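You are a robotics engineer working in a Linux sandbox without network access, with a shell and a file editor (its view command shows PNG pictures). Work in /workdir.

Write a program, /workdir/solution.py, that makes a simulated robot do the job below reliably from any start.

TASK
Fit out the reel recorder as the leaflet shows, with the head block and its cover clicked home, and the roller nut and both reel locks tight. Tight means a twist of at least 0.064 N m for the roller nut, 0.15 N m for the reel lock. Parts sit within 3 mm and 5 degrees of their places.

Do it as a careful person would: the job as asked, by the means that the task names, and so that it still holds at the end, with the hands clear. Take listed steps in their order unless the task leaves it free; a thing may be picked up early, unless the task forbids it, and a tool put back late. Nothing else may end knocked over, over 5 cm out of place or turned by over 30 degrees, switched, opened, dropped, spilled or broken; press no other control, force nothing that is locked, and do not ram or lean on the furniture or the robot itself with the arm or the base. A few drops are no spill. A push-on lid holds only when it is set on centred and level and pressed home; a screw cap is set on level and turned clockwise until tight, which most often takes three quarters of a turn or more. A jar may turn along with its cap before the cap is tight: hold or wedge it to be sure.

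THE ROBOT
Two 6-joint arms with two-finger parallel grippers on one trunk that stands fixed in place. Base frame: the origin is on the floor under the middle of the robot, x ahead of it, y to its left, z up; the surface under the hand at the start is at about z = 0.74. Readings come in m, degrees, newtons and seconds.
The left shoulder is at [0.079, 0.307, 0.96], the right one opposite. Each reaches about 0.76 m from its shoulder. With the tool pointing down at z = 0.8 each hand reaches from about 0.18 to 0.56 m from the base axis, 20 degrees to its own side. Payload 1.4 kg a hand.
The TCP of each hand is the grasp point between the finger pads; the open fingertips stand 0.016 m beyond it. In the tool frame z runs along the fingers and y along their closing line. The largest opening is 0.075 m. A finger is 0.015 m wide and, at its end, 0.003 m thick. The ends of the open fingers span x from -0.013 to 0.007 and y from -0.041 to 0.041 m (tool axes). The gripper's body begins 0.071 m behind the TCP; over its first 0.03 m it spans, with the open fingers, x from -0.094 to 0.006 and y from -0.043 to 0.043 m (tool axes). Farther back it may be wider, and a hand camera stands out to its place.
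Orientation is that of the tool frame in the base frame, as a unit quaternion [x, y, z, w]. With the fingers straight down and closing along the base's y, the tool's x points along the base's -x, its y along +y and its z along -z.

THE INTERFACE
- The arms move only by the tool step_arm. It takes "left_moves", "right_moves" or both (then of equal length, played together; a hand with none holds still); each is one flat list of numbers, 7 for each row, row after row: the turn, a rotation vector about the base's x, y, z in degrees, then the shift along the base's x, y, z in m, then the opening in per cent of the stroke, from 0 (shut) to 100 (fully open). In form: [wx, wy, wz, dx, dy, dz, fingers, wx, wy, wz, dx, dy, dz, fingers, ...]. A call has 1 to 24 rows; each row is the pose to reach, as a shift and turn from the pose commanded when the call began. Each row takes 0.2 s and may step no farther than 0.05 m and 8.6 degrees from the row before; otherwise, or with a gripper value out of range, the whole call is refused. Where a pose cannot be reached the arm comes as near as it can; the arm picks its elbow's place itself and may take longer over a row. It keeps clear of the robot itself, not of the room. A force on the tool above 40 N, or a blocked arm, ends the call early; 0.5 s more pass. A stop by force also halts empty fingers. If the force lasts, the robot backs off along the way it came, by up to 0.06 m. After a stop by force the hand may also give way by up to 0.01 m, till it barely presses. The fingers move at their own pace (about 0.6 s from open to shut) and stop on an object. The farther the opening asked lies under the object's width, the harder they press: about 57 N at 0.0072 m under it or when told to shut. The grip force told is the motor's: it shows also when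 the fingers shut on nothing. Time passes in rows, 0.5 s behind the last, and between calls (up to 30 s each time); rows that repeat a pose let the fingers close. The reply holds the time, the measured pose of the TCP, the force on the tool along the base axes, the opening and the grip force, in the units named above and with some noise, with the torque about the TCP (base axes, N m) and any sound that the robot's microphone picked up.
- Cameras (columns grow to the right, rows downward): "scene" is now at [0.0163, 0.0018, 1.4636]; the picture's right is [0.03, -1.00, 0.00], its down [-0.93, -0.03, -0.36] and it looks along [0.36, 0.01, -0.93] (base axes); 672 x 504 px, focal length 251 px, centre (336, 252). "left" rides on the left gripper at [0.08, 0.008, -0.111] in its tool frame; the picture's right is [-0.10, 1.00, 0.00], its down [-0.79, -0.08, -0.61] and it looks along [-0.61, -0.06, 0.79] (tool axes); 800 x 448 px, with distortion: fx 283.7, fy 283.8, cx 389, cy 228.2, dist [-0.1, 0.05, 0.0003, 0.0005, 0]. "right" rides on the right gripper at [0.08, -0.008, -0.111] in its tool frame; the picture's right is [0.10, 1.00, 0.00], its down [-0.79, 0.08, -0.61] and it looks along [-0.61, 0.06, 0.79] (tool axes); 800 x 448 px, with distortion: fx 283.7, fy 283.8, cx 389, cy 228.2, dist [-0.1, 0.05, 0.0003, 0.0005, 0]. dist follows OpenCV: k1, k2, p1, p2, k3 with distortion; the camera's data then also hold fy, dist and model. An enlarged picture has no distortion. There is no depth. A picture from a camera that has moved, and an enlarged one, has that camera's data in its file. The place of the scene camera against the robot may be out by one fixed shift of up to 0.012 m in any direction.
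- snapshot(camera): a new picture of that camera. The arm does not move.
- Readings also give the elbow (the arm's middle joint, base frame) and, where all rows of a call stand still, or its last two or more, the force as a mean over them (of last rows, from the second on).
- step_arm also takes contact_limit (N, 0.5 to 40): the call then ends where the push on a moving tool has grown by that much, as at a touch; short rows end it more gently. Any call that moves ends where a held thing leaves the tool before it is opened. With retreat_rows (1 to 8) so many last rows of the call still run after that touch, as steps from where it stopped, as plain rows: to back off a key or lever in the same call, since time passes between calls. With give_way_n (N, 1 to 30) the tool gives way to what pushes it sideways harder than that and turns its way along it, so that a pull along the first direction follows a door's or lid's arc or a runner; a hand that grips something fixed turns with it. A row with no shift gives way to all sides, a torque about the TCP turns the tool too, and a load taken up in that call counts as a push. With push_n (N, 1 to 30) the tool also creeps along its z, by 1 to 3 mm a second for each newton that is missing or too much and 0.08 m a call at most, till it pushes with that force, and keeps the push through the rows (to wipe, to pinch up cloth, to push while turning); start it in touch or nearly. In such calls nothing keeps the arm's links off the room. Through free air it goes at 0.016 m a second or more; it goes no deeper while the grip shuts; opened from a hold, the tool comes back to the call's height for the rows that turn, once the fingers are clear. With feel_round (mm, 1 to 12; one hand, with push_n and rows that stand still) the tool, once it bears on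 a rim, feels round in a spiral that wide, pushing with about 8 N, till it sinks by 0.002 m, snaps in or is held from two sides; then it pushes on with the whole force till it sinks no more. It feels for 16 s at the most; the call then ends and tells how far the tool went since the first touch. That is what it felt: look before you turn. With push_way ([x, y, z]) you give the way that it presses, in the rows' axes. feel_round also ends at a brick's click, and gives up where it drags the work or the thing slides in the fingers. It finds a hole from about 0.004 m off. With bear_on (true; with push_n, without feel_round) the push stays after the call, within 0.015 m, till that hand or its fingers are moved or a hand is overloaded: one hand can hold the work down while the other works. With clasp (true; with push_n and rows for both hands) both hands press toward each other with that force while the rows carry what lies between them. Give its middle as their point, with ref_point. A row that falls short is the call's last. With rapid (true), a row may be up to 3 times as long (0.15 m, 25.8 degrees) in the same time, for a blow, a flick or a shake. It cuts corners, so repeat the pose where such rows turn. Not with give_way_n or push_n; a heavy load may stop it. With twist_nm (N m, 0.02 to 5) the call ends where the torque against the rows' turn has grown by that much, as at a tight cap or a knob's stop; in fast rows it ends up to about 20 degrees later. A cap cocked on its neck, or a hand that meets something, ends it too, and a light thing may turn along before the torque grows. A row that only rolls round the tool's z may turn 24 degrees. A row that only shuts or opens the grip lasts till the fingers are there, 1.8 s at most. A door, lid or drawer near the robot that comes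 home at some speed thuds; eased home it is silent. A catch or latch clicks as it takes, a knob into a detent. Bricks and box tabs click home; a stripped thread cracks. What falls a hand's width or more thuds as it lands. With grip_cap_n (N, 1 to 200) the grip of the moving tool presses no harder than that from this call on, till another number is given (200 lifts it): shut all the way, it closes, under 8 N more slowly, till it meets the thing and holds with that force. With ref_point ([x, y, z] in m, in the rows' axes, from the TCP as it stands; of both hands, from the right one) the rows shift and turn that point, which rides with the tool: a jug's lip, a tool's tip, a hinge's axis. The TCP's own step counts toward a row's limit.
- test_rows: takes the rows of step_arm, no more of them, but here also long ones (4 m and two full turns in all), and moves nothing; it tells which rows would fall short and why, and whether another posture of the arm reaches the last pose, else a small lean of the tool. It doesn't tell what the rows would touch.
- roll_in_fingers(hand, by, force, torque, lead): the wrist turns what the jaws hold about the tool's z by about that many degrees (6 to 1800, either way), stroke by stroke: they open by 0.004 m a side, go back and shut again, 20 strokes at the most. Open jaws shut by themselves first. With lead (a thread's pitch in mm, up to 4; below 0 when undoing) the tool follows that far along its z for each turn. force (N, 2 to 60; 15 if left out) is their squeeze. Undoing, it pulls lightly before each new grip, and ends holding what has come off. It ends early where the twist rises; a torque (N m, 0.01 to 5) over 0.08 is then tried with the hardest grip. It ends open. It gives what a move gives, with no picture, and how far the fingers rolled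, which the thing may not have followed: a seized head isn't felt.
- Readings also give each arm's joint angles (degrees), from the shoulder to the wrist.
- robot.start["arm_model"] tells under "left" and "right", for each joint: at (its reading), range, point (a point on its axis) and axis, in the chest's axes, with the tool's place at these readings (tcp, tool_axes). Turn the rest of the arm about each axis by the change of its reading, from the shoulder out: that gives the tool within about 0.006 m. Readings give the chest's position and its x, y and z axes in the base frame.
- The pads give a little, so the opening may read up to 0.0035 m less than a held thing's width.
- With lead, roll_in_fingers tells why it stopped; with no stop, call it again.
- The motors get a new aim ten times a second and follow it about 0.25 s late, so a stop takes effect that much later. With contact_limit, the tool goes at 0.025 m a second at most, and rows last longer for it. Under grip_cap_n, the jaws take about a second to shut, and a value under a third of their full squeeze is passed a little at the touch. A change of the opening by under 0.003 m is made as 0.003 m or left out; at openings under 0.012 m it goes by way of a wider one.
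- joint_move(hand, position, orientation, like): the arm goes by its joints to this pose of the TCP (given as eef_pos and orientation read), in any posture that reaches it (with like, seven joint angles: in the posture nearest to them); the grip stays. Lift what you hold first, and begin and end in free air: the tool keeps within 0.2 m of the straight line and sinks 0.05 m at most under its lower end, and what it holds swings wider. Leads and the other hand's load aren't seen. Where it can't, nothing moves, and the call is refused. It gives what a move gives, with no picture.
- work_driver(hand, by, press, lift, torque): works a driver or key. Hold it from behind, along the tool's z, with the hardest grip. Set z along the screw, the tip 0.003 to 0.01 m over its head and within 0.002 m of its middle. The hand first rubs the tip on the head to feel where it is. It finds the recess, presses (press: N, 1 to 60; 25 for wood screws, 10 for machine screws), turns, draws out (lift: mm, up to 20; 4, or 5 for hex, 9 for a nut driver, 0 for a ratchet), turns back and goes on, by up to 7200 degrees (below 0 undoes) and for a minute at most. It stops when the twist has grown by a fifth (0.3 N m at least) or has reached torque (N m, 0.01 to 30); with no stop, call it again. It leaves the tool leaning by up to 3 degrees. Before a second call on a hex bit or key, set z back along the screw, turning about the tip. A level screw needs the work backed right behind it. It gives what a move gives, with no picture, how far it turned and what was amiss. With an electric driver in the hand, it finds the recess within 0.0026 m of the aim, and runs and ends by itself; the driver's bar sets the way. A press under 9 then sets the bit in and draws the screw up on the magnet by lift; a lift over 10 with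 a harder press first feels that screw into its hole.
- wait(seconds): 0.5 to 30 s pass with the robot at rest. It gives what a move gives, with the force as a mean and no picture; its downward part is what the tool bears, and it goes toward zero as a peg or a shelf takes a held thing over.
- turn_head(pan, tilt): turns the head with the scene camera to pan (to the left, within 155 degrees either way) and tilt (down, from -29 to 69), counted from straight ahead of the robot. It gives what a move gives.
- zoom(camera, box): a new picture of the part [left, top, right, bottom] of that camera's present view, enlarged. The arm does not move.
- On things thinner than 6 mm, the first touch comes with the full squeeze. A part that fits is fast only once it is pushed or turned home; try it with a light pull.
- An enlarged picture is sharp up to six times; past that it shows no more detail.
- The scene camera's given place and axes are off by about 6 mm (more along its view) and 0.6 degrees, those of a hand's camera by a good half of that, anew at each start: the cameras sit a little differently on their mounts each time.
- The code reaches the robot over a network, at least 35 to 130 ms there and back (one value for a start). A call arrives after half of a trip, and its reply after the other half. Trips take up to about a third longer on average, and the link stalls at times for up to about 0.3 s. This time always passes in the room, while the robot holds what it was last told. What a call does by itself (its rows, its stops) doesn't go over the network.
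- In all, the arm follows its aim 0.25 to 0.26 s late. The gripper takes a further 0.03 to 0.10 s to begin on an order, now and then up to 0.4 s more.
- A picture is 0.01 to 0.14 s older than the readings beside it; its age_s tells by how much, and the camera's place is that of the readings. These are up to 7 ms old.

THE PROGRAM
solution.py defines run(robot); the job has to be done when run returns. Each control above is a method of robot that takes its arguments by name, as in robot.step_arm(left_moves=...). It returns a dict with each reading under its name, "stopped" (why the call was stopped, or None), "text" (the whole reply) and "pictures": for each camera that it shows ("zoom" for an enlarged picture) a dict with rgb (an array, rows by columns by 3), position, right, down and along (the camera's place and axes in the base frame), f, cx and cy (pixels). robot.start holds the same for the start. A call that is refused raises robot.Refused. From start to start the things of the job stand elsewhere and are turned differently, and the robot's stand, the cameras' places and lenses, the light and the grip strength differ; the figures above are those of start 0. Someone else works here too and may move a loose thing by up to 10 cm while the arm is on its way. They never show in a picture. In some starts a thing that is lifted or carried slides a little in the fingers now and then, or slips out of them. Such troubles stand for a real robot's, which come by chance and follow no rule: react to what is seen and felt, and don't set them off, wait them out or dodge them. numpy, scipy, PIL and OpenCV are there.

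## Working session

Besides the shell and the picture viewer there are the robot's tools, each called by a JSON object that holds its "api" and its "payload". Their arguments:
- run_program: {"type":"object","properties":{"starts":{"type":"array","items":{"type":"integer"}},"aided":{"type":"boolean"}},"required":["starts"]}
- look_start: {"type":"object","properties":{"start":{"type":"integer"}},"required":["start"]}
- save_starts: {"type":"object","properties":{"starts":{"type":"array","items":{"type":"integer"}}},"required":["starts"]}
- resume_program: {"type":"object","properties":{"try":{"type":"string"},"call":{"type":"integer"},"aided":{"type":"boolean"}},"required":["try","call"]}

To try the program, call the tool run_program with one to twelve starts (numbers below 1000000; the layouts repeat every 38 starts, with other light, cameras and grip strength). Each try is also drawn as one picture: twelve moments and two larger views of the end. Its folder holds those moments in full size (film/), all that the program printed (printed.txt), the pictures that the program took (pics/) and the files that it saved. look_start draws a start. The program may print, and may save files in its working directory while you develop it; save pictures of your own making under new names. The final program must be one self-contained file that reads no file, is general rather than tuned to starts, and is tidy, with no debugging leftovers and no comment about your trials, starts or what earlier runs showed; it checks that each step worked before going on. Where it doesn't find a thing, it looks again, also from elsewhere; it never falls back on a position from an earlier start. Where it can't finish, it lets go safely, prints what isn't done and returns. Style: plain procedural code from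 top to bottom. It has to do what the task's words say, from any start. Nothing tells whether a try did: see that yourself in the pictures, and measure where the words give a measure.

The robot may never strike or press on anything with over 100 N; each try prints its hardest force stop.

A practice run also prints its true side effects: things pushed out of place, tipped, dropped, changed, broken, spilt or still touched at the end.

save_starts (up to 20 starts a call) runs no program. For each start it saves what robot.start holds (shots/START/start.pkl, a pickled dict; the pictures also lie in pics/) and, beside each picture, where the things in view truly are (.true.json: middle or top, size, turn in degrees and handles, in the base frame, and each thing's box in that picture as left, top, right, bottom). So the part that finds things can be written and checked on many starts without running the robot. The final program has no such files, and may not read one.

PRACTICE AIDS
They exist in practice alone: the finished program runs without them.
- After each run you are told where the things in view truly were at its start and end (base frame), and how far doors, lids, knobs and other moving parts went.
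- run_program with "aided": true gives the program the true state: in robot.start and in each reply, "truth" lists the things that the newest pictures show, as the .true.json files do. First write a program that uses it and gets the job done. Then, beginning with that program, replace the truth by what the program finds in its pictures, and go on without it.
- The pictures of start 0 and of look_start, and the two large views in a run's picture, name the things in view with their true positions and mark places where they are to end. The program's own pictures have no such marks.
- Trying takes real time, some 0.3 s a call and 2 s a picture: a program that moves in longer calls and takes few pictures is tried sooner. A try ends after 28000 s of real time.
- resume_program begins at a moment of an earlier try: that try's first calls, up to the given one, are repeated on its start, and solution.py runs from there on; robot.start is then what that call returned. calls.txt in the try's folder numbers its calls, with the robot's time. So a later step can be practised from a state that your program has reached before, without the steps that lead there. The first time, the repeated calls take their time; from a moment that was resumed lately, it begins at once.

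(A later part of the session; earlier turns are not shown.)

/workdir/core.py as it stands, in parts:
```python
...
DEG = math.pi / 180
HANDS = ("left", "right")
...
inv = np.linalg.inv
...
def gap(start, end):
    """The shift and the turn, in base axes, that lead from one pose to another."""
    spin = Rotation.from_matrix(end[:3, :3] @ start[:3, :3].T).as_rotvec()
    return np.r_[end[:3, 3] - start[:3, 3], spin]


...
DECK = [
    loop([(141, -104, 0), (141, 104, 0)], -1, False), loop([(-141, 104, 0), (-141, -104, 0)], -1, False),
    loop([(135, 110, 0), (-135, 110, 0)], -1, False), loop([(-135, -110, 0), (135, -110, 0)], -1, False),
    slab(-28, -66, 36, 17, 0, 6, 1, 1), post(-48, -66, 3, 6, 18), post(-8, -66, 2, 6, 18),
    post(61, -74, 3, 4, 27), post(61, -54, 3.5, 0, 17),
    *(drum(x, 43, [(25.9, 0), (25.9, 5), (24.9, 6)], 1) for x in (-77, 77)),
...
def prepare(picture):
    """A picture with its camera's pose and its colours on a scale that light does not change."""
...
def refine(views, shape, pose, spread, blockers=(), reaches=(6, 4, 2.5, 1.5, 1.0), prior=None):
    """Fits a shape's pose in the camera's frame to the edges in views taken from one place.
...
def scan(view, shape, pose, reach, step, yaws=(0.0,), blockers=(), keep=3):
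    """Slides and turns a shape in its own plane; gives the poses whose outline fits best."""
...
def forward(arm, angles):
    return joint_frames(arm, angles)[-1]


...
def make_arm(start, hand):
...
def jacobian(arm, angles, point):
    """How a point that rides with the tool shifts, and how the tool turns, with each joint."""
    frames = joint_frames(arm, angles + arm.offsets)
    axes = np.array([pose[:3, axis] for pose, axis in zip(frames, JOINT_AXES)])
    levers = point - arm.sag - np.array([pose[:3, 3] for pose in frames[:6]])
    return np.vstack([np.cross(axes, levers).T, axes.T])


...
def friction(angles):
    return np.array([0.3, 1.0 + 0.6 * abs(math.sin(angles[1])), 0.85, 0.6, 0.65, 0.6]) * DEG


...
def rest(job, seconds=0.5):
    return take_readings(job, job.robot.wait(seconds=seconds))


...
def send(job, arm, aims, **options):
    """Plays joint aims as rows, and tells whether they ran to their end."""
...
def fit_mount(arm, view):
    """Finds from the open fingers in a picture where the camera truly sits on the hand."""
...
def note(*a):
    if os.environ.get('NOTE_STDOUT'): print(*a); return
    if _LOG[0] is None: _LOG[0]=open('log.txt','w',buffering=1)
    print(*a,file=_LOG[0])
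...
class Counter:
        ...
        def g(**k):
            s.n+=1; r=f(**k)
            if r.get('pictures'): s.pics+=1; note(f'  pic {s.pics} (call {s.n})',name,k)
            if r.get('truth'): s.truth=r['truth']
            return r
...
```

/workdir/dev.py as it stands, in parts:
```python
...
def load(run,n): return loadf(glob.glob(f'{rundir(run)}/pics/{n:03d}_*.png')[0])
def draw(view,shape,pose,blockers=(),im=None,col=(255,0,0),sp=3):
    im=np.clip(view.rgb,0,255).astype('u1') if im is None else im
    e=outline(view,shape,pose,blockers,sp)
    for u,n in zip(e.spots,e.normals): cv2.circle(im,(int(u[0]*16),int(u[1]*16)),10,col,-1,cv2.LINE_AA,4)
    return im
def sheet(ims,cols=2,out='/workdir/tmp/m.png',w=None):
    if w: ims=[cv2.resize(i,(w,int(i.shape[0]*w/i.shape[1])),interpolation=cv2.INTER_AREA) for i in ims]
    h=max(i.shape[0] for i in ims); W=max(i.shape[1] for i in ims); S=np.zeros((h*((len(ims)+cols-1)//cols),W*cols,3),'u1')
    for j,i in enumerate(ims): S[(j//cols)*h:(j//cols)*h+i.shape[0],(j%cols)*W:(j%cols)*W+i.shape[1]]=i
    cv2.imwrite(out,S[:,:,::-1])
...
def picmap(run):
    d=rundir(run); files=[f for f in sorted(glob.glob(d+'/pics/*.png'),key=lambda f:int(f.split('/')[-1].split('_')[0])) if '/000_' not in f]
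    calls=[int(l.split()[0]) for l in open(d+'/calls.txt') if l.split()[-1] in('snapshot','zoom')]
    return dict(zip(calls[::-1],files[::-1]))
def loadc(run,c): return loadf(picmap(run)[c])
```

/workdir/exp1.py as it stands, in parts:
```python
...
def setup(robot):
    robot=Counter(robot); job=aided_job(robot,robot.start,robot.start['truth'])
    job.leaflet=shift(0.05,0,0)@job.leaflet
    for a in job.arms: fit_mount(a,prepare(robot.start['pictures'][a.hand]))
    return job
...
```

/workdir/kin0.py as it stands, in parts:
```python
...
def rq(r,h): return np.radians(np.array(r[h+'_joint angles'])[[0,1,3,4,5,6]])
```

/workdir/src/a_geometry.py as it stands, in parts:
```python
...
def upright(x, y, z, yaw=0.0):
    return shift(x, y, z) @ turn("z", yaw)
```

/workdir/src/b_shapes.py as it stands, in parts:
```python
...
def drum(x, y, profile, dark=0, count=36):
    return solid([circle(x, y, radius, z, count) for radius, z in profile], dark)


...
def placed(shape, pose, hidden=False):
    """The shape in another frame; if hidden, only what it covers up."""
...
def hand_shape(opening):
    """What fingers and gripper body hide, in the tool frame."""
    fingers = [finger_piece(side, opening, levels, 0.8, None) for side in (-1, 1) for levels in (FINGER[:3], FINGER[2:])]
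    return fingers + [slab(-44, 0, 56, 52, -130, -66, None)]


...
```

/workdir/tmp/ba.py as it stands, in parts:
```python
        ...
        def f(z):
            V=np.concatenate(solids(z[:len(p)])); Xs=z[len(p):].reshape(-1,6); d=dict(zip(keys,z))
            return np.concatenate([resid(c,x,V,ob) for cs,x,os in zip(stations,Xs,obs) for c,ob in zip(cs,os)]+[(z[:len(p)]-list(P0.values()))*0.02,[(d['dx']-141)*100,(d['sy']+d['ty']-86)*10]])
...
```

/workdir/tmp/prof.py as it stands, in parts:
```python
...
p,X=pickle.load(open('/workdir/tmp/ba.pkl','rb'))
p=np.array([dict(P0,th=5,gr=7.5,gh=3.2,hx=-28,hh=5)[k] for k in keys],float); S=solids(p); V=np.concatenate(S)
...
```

View /workdir/tmp/m.png

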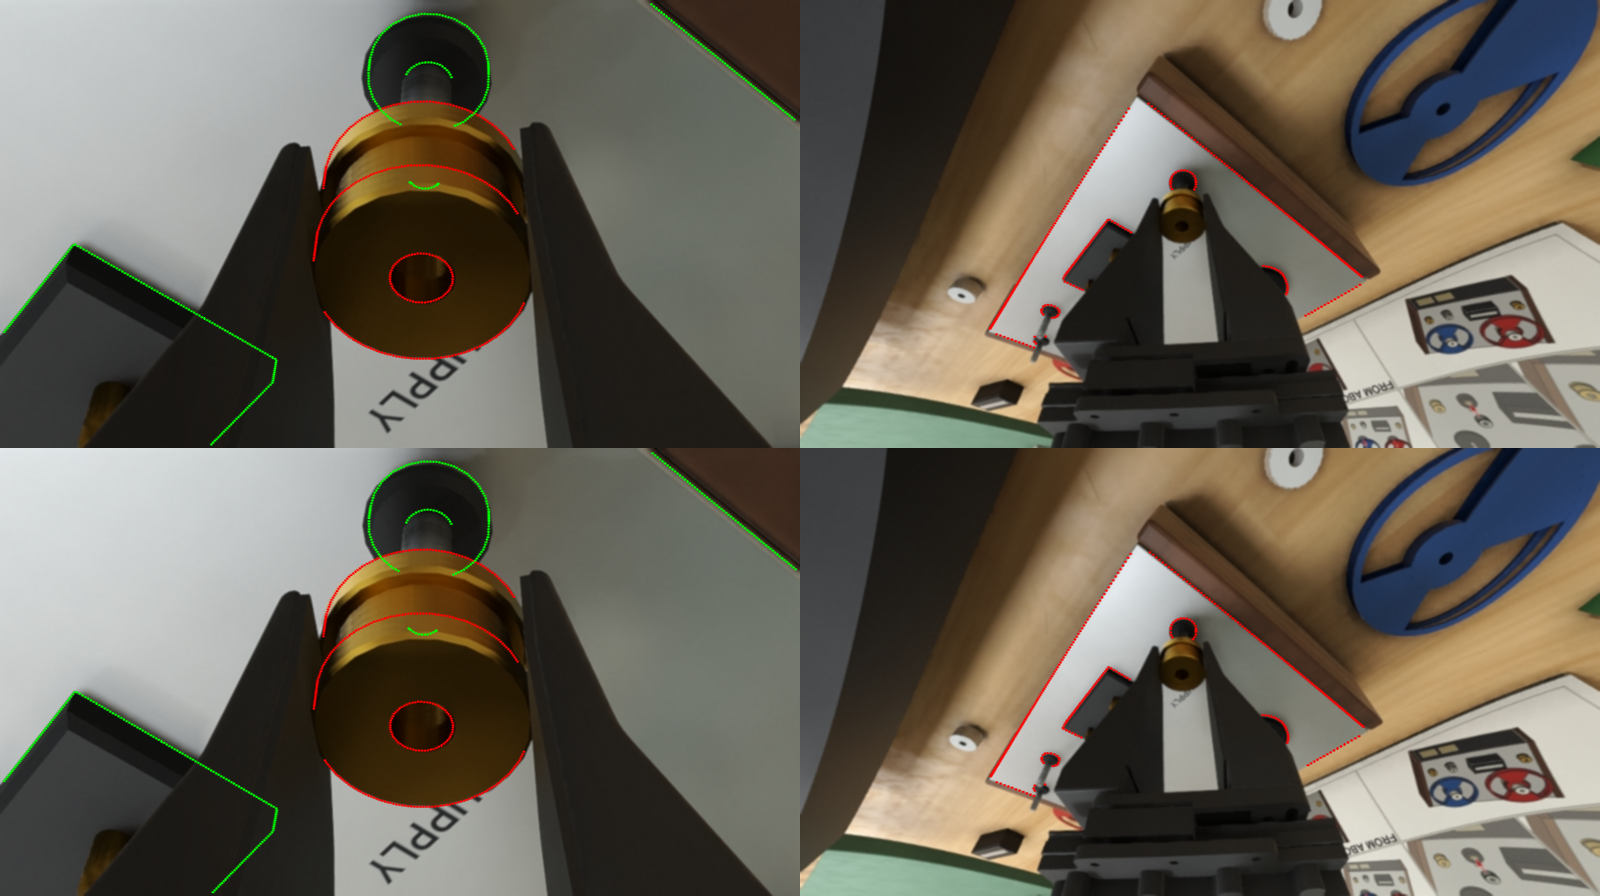

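```bash
cd /workdir && cat > tmp/t4.py <<'E'
import sys,os; sys.path.insert(0,'/workdir'); os.environ['NOTE_STDOUT']='1'
from dev import *
ims=[]
PINS=[drum(x,-62,[(3,4),(3,22),(2,24)]) for x in(-117,117)]+[drum(-48,-66,[(3,6),(3,16),(2,18)]),drum(-8,-66,[(2,6),(2,16),(1,18)]),drum(61,-74,[(3,4),(3,25),(2,27)])]
D2=[p for p in DECK if p.dark is not None]
for run,c,REC in (('8_16',56,upright(.352,.0208,.81,-86*DEG)),('8_14',None,upright(.411,.011,.81,-85*DEG))):
    m=sorted(picmap(run))
    if c is None: c=[x for x in m if 58<x<64][0]
    v=loadc(run,c); z=loadc(run,c+1); s=pickle.load(open(f'shots/{run[2:]}/start.pkl','rb')); a=make_arm(s,'left'); fit_mount(a,prepare(s['pictures']['left']))
    bl=placed(hand_shape(0.034),inv(a.mount))
    P=inv(v.pose)@REC
    d=max([refine([v],DECK,p,[.02]*3+[.08]*3,bl,(10,8,6,4,2.5,1.5,1)) for p in scan(v,DECK,P,0.03,0.003,np.arange(-6,7,3)*DEG,bl)],key=lambda f:f.share)
    print(d.share)
    im=np.clip(255*(z.raw/255.)**0.7,0,255).astype('u1'); im=draw(z,D2+PINS,d.pose,(),im,(0,255,0),5); ims+=[im,draw(v,D2+PINS,d.pose,bl)]
sheet(ims)
E
python3 tmp/t4.py; cat tmp/prof.py | head -30
```

```text
0.9299610894941635
0.9613733905579399
import sys; sys.path.insert(0,'/workdir'); sys.path.insert(0,'/workdir/tmp')
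from ba import *
p,X=pickle.load(open('/workdir/tmp/ba.pkl','rb'))
p=np.array([dict(P0,th=5,gr=7.5,gh=3.2,hx=-28,hh=5)[k] for k in keys],float); S=solids(p); V=np.concatenate(S)
for i,cs in enumerate(stations):
    x=X[i]
    if i==3: cs=cs[1:]
    for rng in (3,2,1):
        obs=[find(c,c['M']@exp(x),S,rng) for c in cs]
        f=lambda x:np.concatenate([resid(c,x,V,ob) for c,ob in zip(cs,obs)])
        x=least_squares(f,x,loss='cauchy',f_scale=0.7).x
    X[i]=x; print(np.degrees(x[:3]),x[3:]*1000,[np.round(np.median(np.abs(resid(c,x,V,ob))),2) for c,ob in zip(cs,obs)])
def side(c,x,xy,w=12,h=40,k=16):
    M=c['M']@exp(x); d=M[:2,3]-np.array(xy)/1000; d/=np.linalg.norm(d); e=np.array([-d[1],d[0]])
    a,z=np.meshgrid((np.arange(2*w*k)+.5)/k-w,h-(np.arange((h+2)*k)+.5)/k)
    P=np.stack([xy[0]+a*e[0],xy[1]+a*e[1],z],-1)/1000
    u=pix(c,ap(inv(M),P)).astype('f')-.5
    im=cv2.remap(c['rgb'],u[...,0],u[...,1],cv2.INTER_CUBIC)
    im=(255*(im/255.)**0.7).astype('u1')
    for zz in range(0,h+1):
        cv2.line(im,(0,(h-zz)*k),(40 if zz%5==0 else 15,(h-zz)*k),(255,0,0),1)
        if zz%5==0: cv2.putText(im,str(zz),(42,(h-zz)*k+4),0,0.4,(255,0,0)); cv2.line(im,(w*k-6,(h-zz)*k),(w*k+6,(h-zz)*k),(255,0,0),1)
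    for aa in range(-w,w): cv2.line(im,((aa+w)*k,0),((aa+w)*k,(h+2)*k if aa==0 else (60 if aa%2==0 else 30)),(0,0,255),1)
    el=np.degrees(np.arctan2(M[2,3]-0.02,np.linalg.norm(M[:2,3]-np.array(xy)/1000))); cv2.putText(im,'el %.0f'%el,(100,h*k),0,0.5,(0,255,0))
    return im
ims=[side(stations[1][1],X[1],(-77,43),8),side(stations[2][2],X[2],(61,-74),8),side(stations[2][2],X[2],(61,-54),8),side(stations[4][2],X[4],(117,-62),8),side(stations[2][1],X[2],(-48,-66),7),side(stations[2][1],X[2],(-8,-66),7)]
cv2.imwrite('/workdir/tmp/m.png',np.hstack(ims)[:,:,::-1])
```

View /workdir/tmp/m.png

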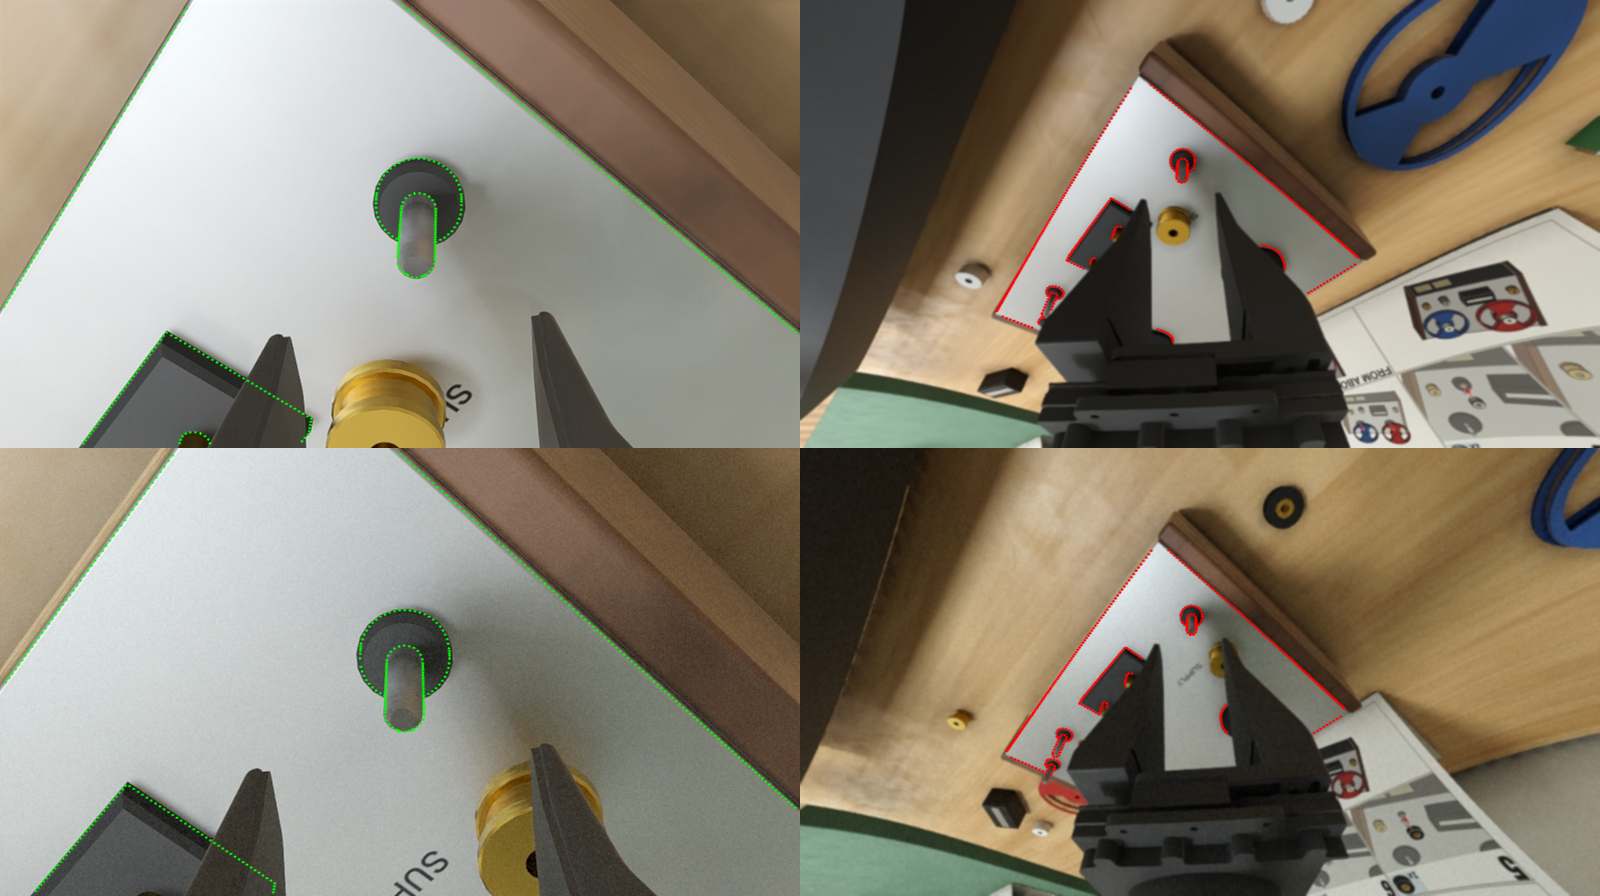

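```bash
cd /workdir && cat > tmp/kp.py <<'E'
import sys; sys.path.insert(0,'/workdir')
from dev import *
for st in (0,3,9):
  s=pickle.load(open(f'shots/{st}/start.pkl','rb')); L=pickle.load(open(f'runs/007_start{st}/log.pkl','rb'))
  for h in HANDS:
    a=make_arm(s,h); A=[];b=[]
    for l in L[:46]:
        aim,q,F=l[3][h]; J=jacobian(a,q,forward(a,q)[:3,3]); M=inv(J.T)[:3]
        A.append(np.c_[M*(aim-q),np.eye(3)]); b.append(F)
    A=np.vstack(A); b=np.concatenate(b); x=np.linalg.lstsq(A,b,rcond=None)[0]; print(st,h,-x,(A@x-b).std())
E
python3 tmp/kp.py
```

```text
0 left [  42.29   41.63   43.57    1.1  -118.29    3.85   -0.54   -0.35   -0.19] 0.8418672900072158
0 right [44.25 39.6  40.52  4.25 76.69  6.17 -0.46 -0.04 -0.18] 1.0087452750858827
3 left [36.51 42.57 37.14 -7.51 52.56  1.12 -0.57  0.09 -0.1 ] 1.1895405247103652
3 right [  42.18   39.64   42.83    6.02 -101.      0.37   -0.02    0.16    0.19] 1.0159167611405935
9 left [ 38.35  44.44  45.02  -1.13 -21.6    2.43  -0.86  -0.12  -0.26] 0.808945898052921
9 right [46.47 46.61 44.36  1.52 82.1   3.57 -0.12 -0.17  0.05] 0.838699198075229
```

```bash
cd /workdir && cat > solution.py <<'E'
import sys; sys.path.insert(0,'/workdir')
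from exp1 import *
def run(robot):
    job=setup(robot); arm=job.arms[0]; rs=np.random.RandomState(0); log=[]
    for bend in (25,20,15,12,9,6,3):
        q=np.array([0,65,bend,180-65-bend-20,0,0])*DEG; g=gap(forward(arm,arm.aim),forward(arm,q))
        r=robot.test_rows(left_moves=[float(x) for x in (*g[3:]/DEG,*g[:3],100)]); note(bend,r['text'][:300])
    for q0 in ([10,20,80,80,0,0],[5,58,30,70,0,30],[5,66,16,70,0,-30]):
        q0=np.array(q0)*DEG; send(job,arm,np.linspace(arm.aim,q0,16))
        for k in range(24):
            d=rs.uniform(-1,1,6)*DEG; send(job,arm,list(np.linspace(arm.aim,arm.angles+d+np.sign(d)*friction(q0)+0.3*(q0-arm.angles),4)[1:])+[arm.angles+d+np.sign(d)*friction(q0)+0.3*(q0-arm.angles)]*2); r=rest(job)
            log.append((arm.aim.copy(),arm.angles.copy(),{k:v for k,v in r.items() if k.startswith('left')}))
    note(r['text']); pickle.dump(log,open('log.pkl','wb'))
E
```

```text
(no output)
```

{"api": "run_program", "payload": {"starts": [16,14], "aided": true}}

```text
start 16: the program ran to its end; ended at 203 s after 154 calls; force stops 0; side effects: none; picture: runs/009_start16/film.png
truly, at the start (base frame, m): reel recorder middle [0.35, 0.022, 0.79], turned -85.0 degrees; guide roller middle [0.343, 0.392, 0.748], turned -1.0 degrees; guide roller middle [0.557, -0.162, 0.748], turned 158.0 degrees; rubber pinch roller middle [0.548, 0.489, 0.746], turned 83.0 degrees; red tape reel middle [0.423, -0.238, 0.746], turned -76.0 degrees; empty blue reel middle [0.393, 0.282, 0.746], turned -173.0 degrees; head block middle [0.538, 0.365, 0.749], turned 42.0 degrees; head cover middle [0.354, -0.468, 0.756], turned -109.0 degrees; roller nut middle [0.454, -0.376, 0.747], turned -172.0 degrees; reel lock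 middle [0.267, 0.238, 0.749], turned 93.0 degrees; reel lock middle [0.21, -0.18, 0.749], turned -32.0 degrees
truly, at the end (base frame, m): reel recorder middle [0.35, 0.022, 0.79], turned -85.0 degrees; guide roller middle [0.343, 0.392, 0.748], turned -1.0 degrees; guide roller middle [0.557, -0.162, 0.748], turned 158.0 degrees; rubber pinch roller middle [0.548, 0.489, 0.746], turned 83.0 degrees; red tape reel middle [0.423, -0.238, 0.746], turned -76.0 degrees; empty blue reel middle [0.393, 0.282, 0.746], turned -173.0 degrees; head block middle [0.538, 0.365, 0.749], turned 42.0 degrees; head cover middle [0.354, -0.468, 0.756], turned -109.0 degrees; roller nut middle [0.454, -0.376, 0.747], turned -172.0 degrees; reel lock middle [0.267, 0.238, 0.749], turned 93.0 degrees; reel lock middle [0.21, -0.18, 0.749], turned -32.0 degrees; recorder leaflet middle [0.704, 0.115, 0.873], turned -93.0 degrees

start 14: the program ran to its end; ended at 204 s after 154 calls; force stops 0; side effects: none; picture: runs/009_start14/film.png
truly, at the start (base frame, m): reel recorder middle [0.411, 0.011, 0.79], turned -85.0 degrees; guide roller middle [0.482, 0.22, 0.748], turned 46.0 degrees; guide roller middle [0.25, -0.217, 0.748], turned -70.0 degrees; rubber pinch roller middle [0.344, 0.215, 0.746], turned -64.0 degrees; red tape reel middle [0.456, -0.256, 0.746], turned -84.0 degrees; empty blue reel middle [0.492, 0.41, 0.746], turned 50.0 degrees; head block middle [0.291, 0.4, 0.749], turned -78.0 degrees; head cover middle [0.388, -0.385, 0.756], turned 129.0 degrees; roller nut middle [0.659, -0.333, 0.747], turned -69.0 degrees; reel lock middle [0.296, 0.498, 0.749], turned -117.0 degrees; reel lock middle [0.473, -0.419, 0.749], turned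 40.0 degrees
truly, at the end (base frame, m): reel recorder middle [0.411, 0.011, 0.79], turned -85.0 degrees; guide roller middle [0.482, 0.22, 0.748], turned 46.0 degrees; guide roller middle [0.25, -0.217, 0.748], turned -70.0 degrees; rubber pinch roller middle [0.344, 0.215, 0.746], turned -64.0 degrees; red tape reel middle [0.456, -0.256, 0.746], turned -84.0 degrees; empty blue reel middle [0.492, 0.41, 0.746], turned 50.0 degrees; head block middle [0.291, 0.4, 0.749], turned -78.0 degrees; head cover middle [0.388, -0.385, 0.756], turned 129.0 degrees; roller nut middle [0.659, -0.333, 0.747], turned -69.0 degrees; reel lock middle [0.296, 0.498, 0.749], turned -117.0 degrees; reel lock middle [0.473, -0.419, 0.749], turned 40.0 degrees; recorder leaflet middle [0.694, -0.008, 0.873], turned -84.0 degrees
```

```bash
cd /workdir && grep -v '^\[' runs/009_start16/log.txt | cut -c1-260; cat > tmp/kp.py <<'E'
import sys; sys.path.insert(0,'/workdir')
from dev import *
from kin0 import rq
for st in (16,14):
  s=pickle.load(open(f'shots/{st}/start.pkl','rb')); L=pickle.load(open(f'runs/009_start{st}/log.pkl','rb')); a=make_arm(s,'left')
  sg=np.array([-1,1,1,1,-1,-1]); off=a.angles-sg*rq(s,'left')
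  for p in range(3):
    T=[];G=[];D=[]
    for aim,q,r in L[24*p:24*p+24]:
        q2=sg*rq(r,'left')+off; J=jacobian(a,q,forward(a,q)[:3,3]); T.append(J.T@np.r_[r.get('left_mean force',r['left_ft_force']),r['left_ft_torque']]); G.append(aim-q2); D.append(q-q2)
    T=np.array(T);G=np.array(G); fit=np.array([np.polyfit(G[:,j],T[:,j],1) for j in range(6)])
    print(st,p,'kp',-fit[:,0],'res deg',np.array([np.std(T[:,j]/fit[j,0]-G[:,j])/DEG for j in range(6)]),'ik-read',np.mean(D,0)/DEG,np.std(D,0)/DEG)
    print('    up',np.array([np.mean(G[G[:,j]>0,j]) for j in range(6)])/DEG,np.array([np.std(G[G[:,j]>0,j]) for j in range(6)])/DEG,'down',np.array([np.mean(G[G[:,j]<0,j]) for j in range(6)])/DEG,np.array([np.std(G[G[:,j]<0,j]) for j in range(6)])/DEG)
E
python3 tmp/kp.py
```

```text
25 every row is in reach
20 every row is in reach
15 every row is in reach
12 every row is in reach
9 every row is in reach
6 every row is in reach
3 every row is in reach
clock: 202.8
left_eef_pos: [0.6594, 0.347, 0.8821]
left_orientation: [-0.3, 0.915, -0.043, 0.265]
left_ft_force: [7.7, 0.5, -1.0]
left_mean force: [7.58, 0.62, -0.55]
left_ft_torque: [-0.05, -0.05, 0.02]
left_opening: 0.0749
left_grip_force: 0.1
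left_joint angles: [-6.2, 65.2, 0.0, 30.1, 53.6, 91.5, 29.8]
left_elbow: [0.318, 0.328, 1.0711]
right_eef_pos: [0.2832, -0.174, 1.0194]
right_orientation: [-0.004, 1.0, 0.006, -0.001]
right_ft_force: [0.0, 0.8, -0.5]
right_mean force: [-0.04, -0.04, -0.09]
right_ft_torque: [0.01, 0.02, 0.02]
right_opening: 0.0749
right_grip_force: 0.0
right_joint angles: [24.9, 5.5, 0.0, 89.9, 84.5, 89.3, 24.5]
right_elbow: [0.101, -0.2809, 1.223]
chest position: [-0.0, -0.0003, 0.9602]
chest axes: [[1.0, 0.0, 0.0], [0.0, 1.0, 0.0], [0.0, 0.0, 1.0]]
head pan, tilt: [-6.3, 60.4]
16 0 kp [ 38.79  -7.45 108.59 -40.82   8.18   8.41] res deg [0.11 4.38 0.43 1.52 0.94 0.29] ik-read [ 0.06 -0.05  0.06 -0.03 -0.01  0.01] [0.04 0.05 0.07 0.07 0.06 0.05]
    up [0.3  0.92 0.64 0.65 0.58 0.5 ] [0.15 0.17 0.22 0.22 0.14 0.13] down [-0.3  -1.24 -0.98 -0.68 -0.57 -0.39] [0.11 0.11 0.25 0.14 0.11 0.1 ]
16 1 kp [ 43.86   3.93  81.72 -45.33   5.57   2.66] res deg [ 0.28 21.16  1.3   2.31  1.09  3.58] ik-read [ 0.05 -0.04  0.01  0.03 -0.03 -0.03] [0.04 0.09 0.17 0.12 0.05 0.05]
    up [0.31 1.59 0.51 0.83 0.53 0.57] [0.11 0.32 0.39 0.38 0.09 0.16] down [-0.2  -1.56 -0.76 -0.47 -0.56 -0.42] [0.11 0.36 0.58 0.4  0.12 0.1 ]
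16 2 kp [67.66  9.07  1.09 81.28  5.98  5.11] res deg [  0.21   9.31 105.92   1.37   1.51   2.1 ] ik-read [ 0.04 -0.03  0.01  0.03  0.01 -0.01] [0.03 0.12 0.22 0.14 0.07 0.05]
    up [0.38 1.8  0.68 0.6  0.64 0.61] [0.2  0.39 0.44 0.48 0.12 0.12] down [-0.24 -1.18 -1.27 -0.58 -0.51 -0.45] [0.13 0.57 0.69 0.36 0.17 0.12]
14 0 kp [ 41.24  -9.6  123.83 -55.26   7.34   6.08] res deg [0.17 3.21 0.37 1.15 1.19 0.42] ik-read [ 0.04 -0.02  0.13 -0.12 -0.03 -0.01] [0.04 0.08 0.09 0.08 0.04 0.04]
    up [0.3  0.91 0.63 0.49 0.64 0.61] [0.16 0.2  0.16 0.13 0.14 0.17] down [-0.31 -1.33 -0.87 -0.58 -0.6  -0.57] [0.12 0.14 0.16 0.15 0.13 0.13]
14 1 kp [ 50.49  -8.26 109.72 -43.56   5.78   4.57] res deg [0.25 8.   0.87 2.51 1.22 2.22] ik-read [ 0.02 -0.03  0.2  -0.17 -0.03  0.  ] [0.03 0.07 0.12 0.11 0.05 0.06]
    up [0.37 1.35 0.5  0.54 0.67 0.63] [0.11 0.19 0.25 0.22 0.13 0.09] down [-0.28 -1.64 -0.55 -0.58 -0.68 -0.54] [0.1  0.22 0.37 0.22 0.07 0.09]
14 2 kp [ 56.01 -14.64  28.8  -51.29   3.92   0.52] res deg [ 0.29  4.46  3.62  2.16  2.26 17.99] ik-read [ 0.02 -0.17  0.47 -0.32 -0.02  0.  ] [0.03 0.15 0.31 0.19 0.08 0.06]
    up [0.42 0.95 0.81 0.51 0.71 0.64] [0.13 0.65 0.55 0.34 0.16 0.11] down [-0.28 -1.65 -0.81 -0.54 -0.58 -0.6 ] [0.1  0.32 0.69 0.33 0.09 0.11]
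```

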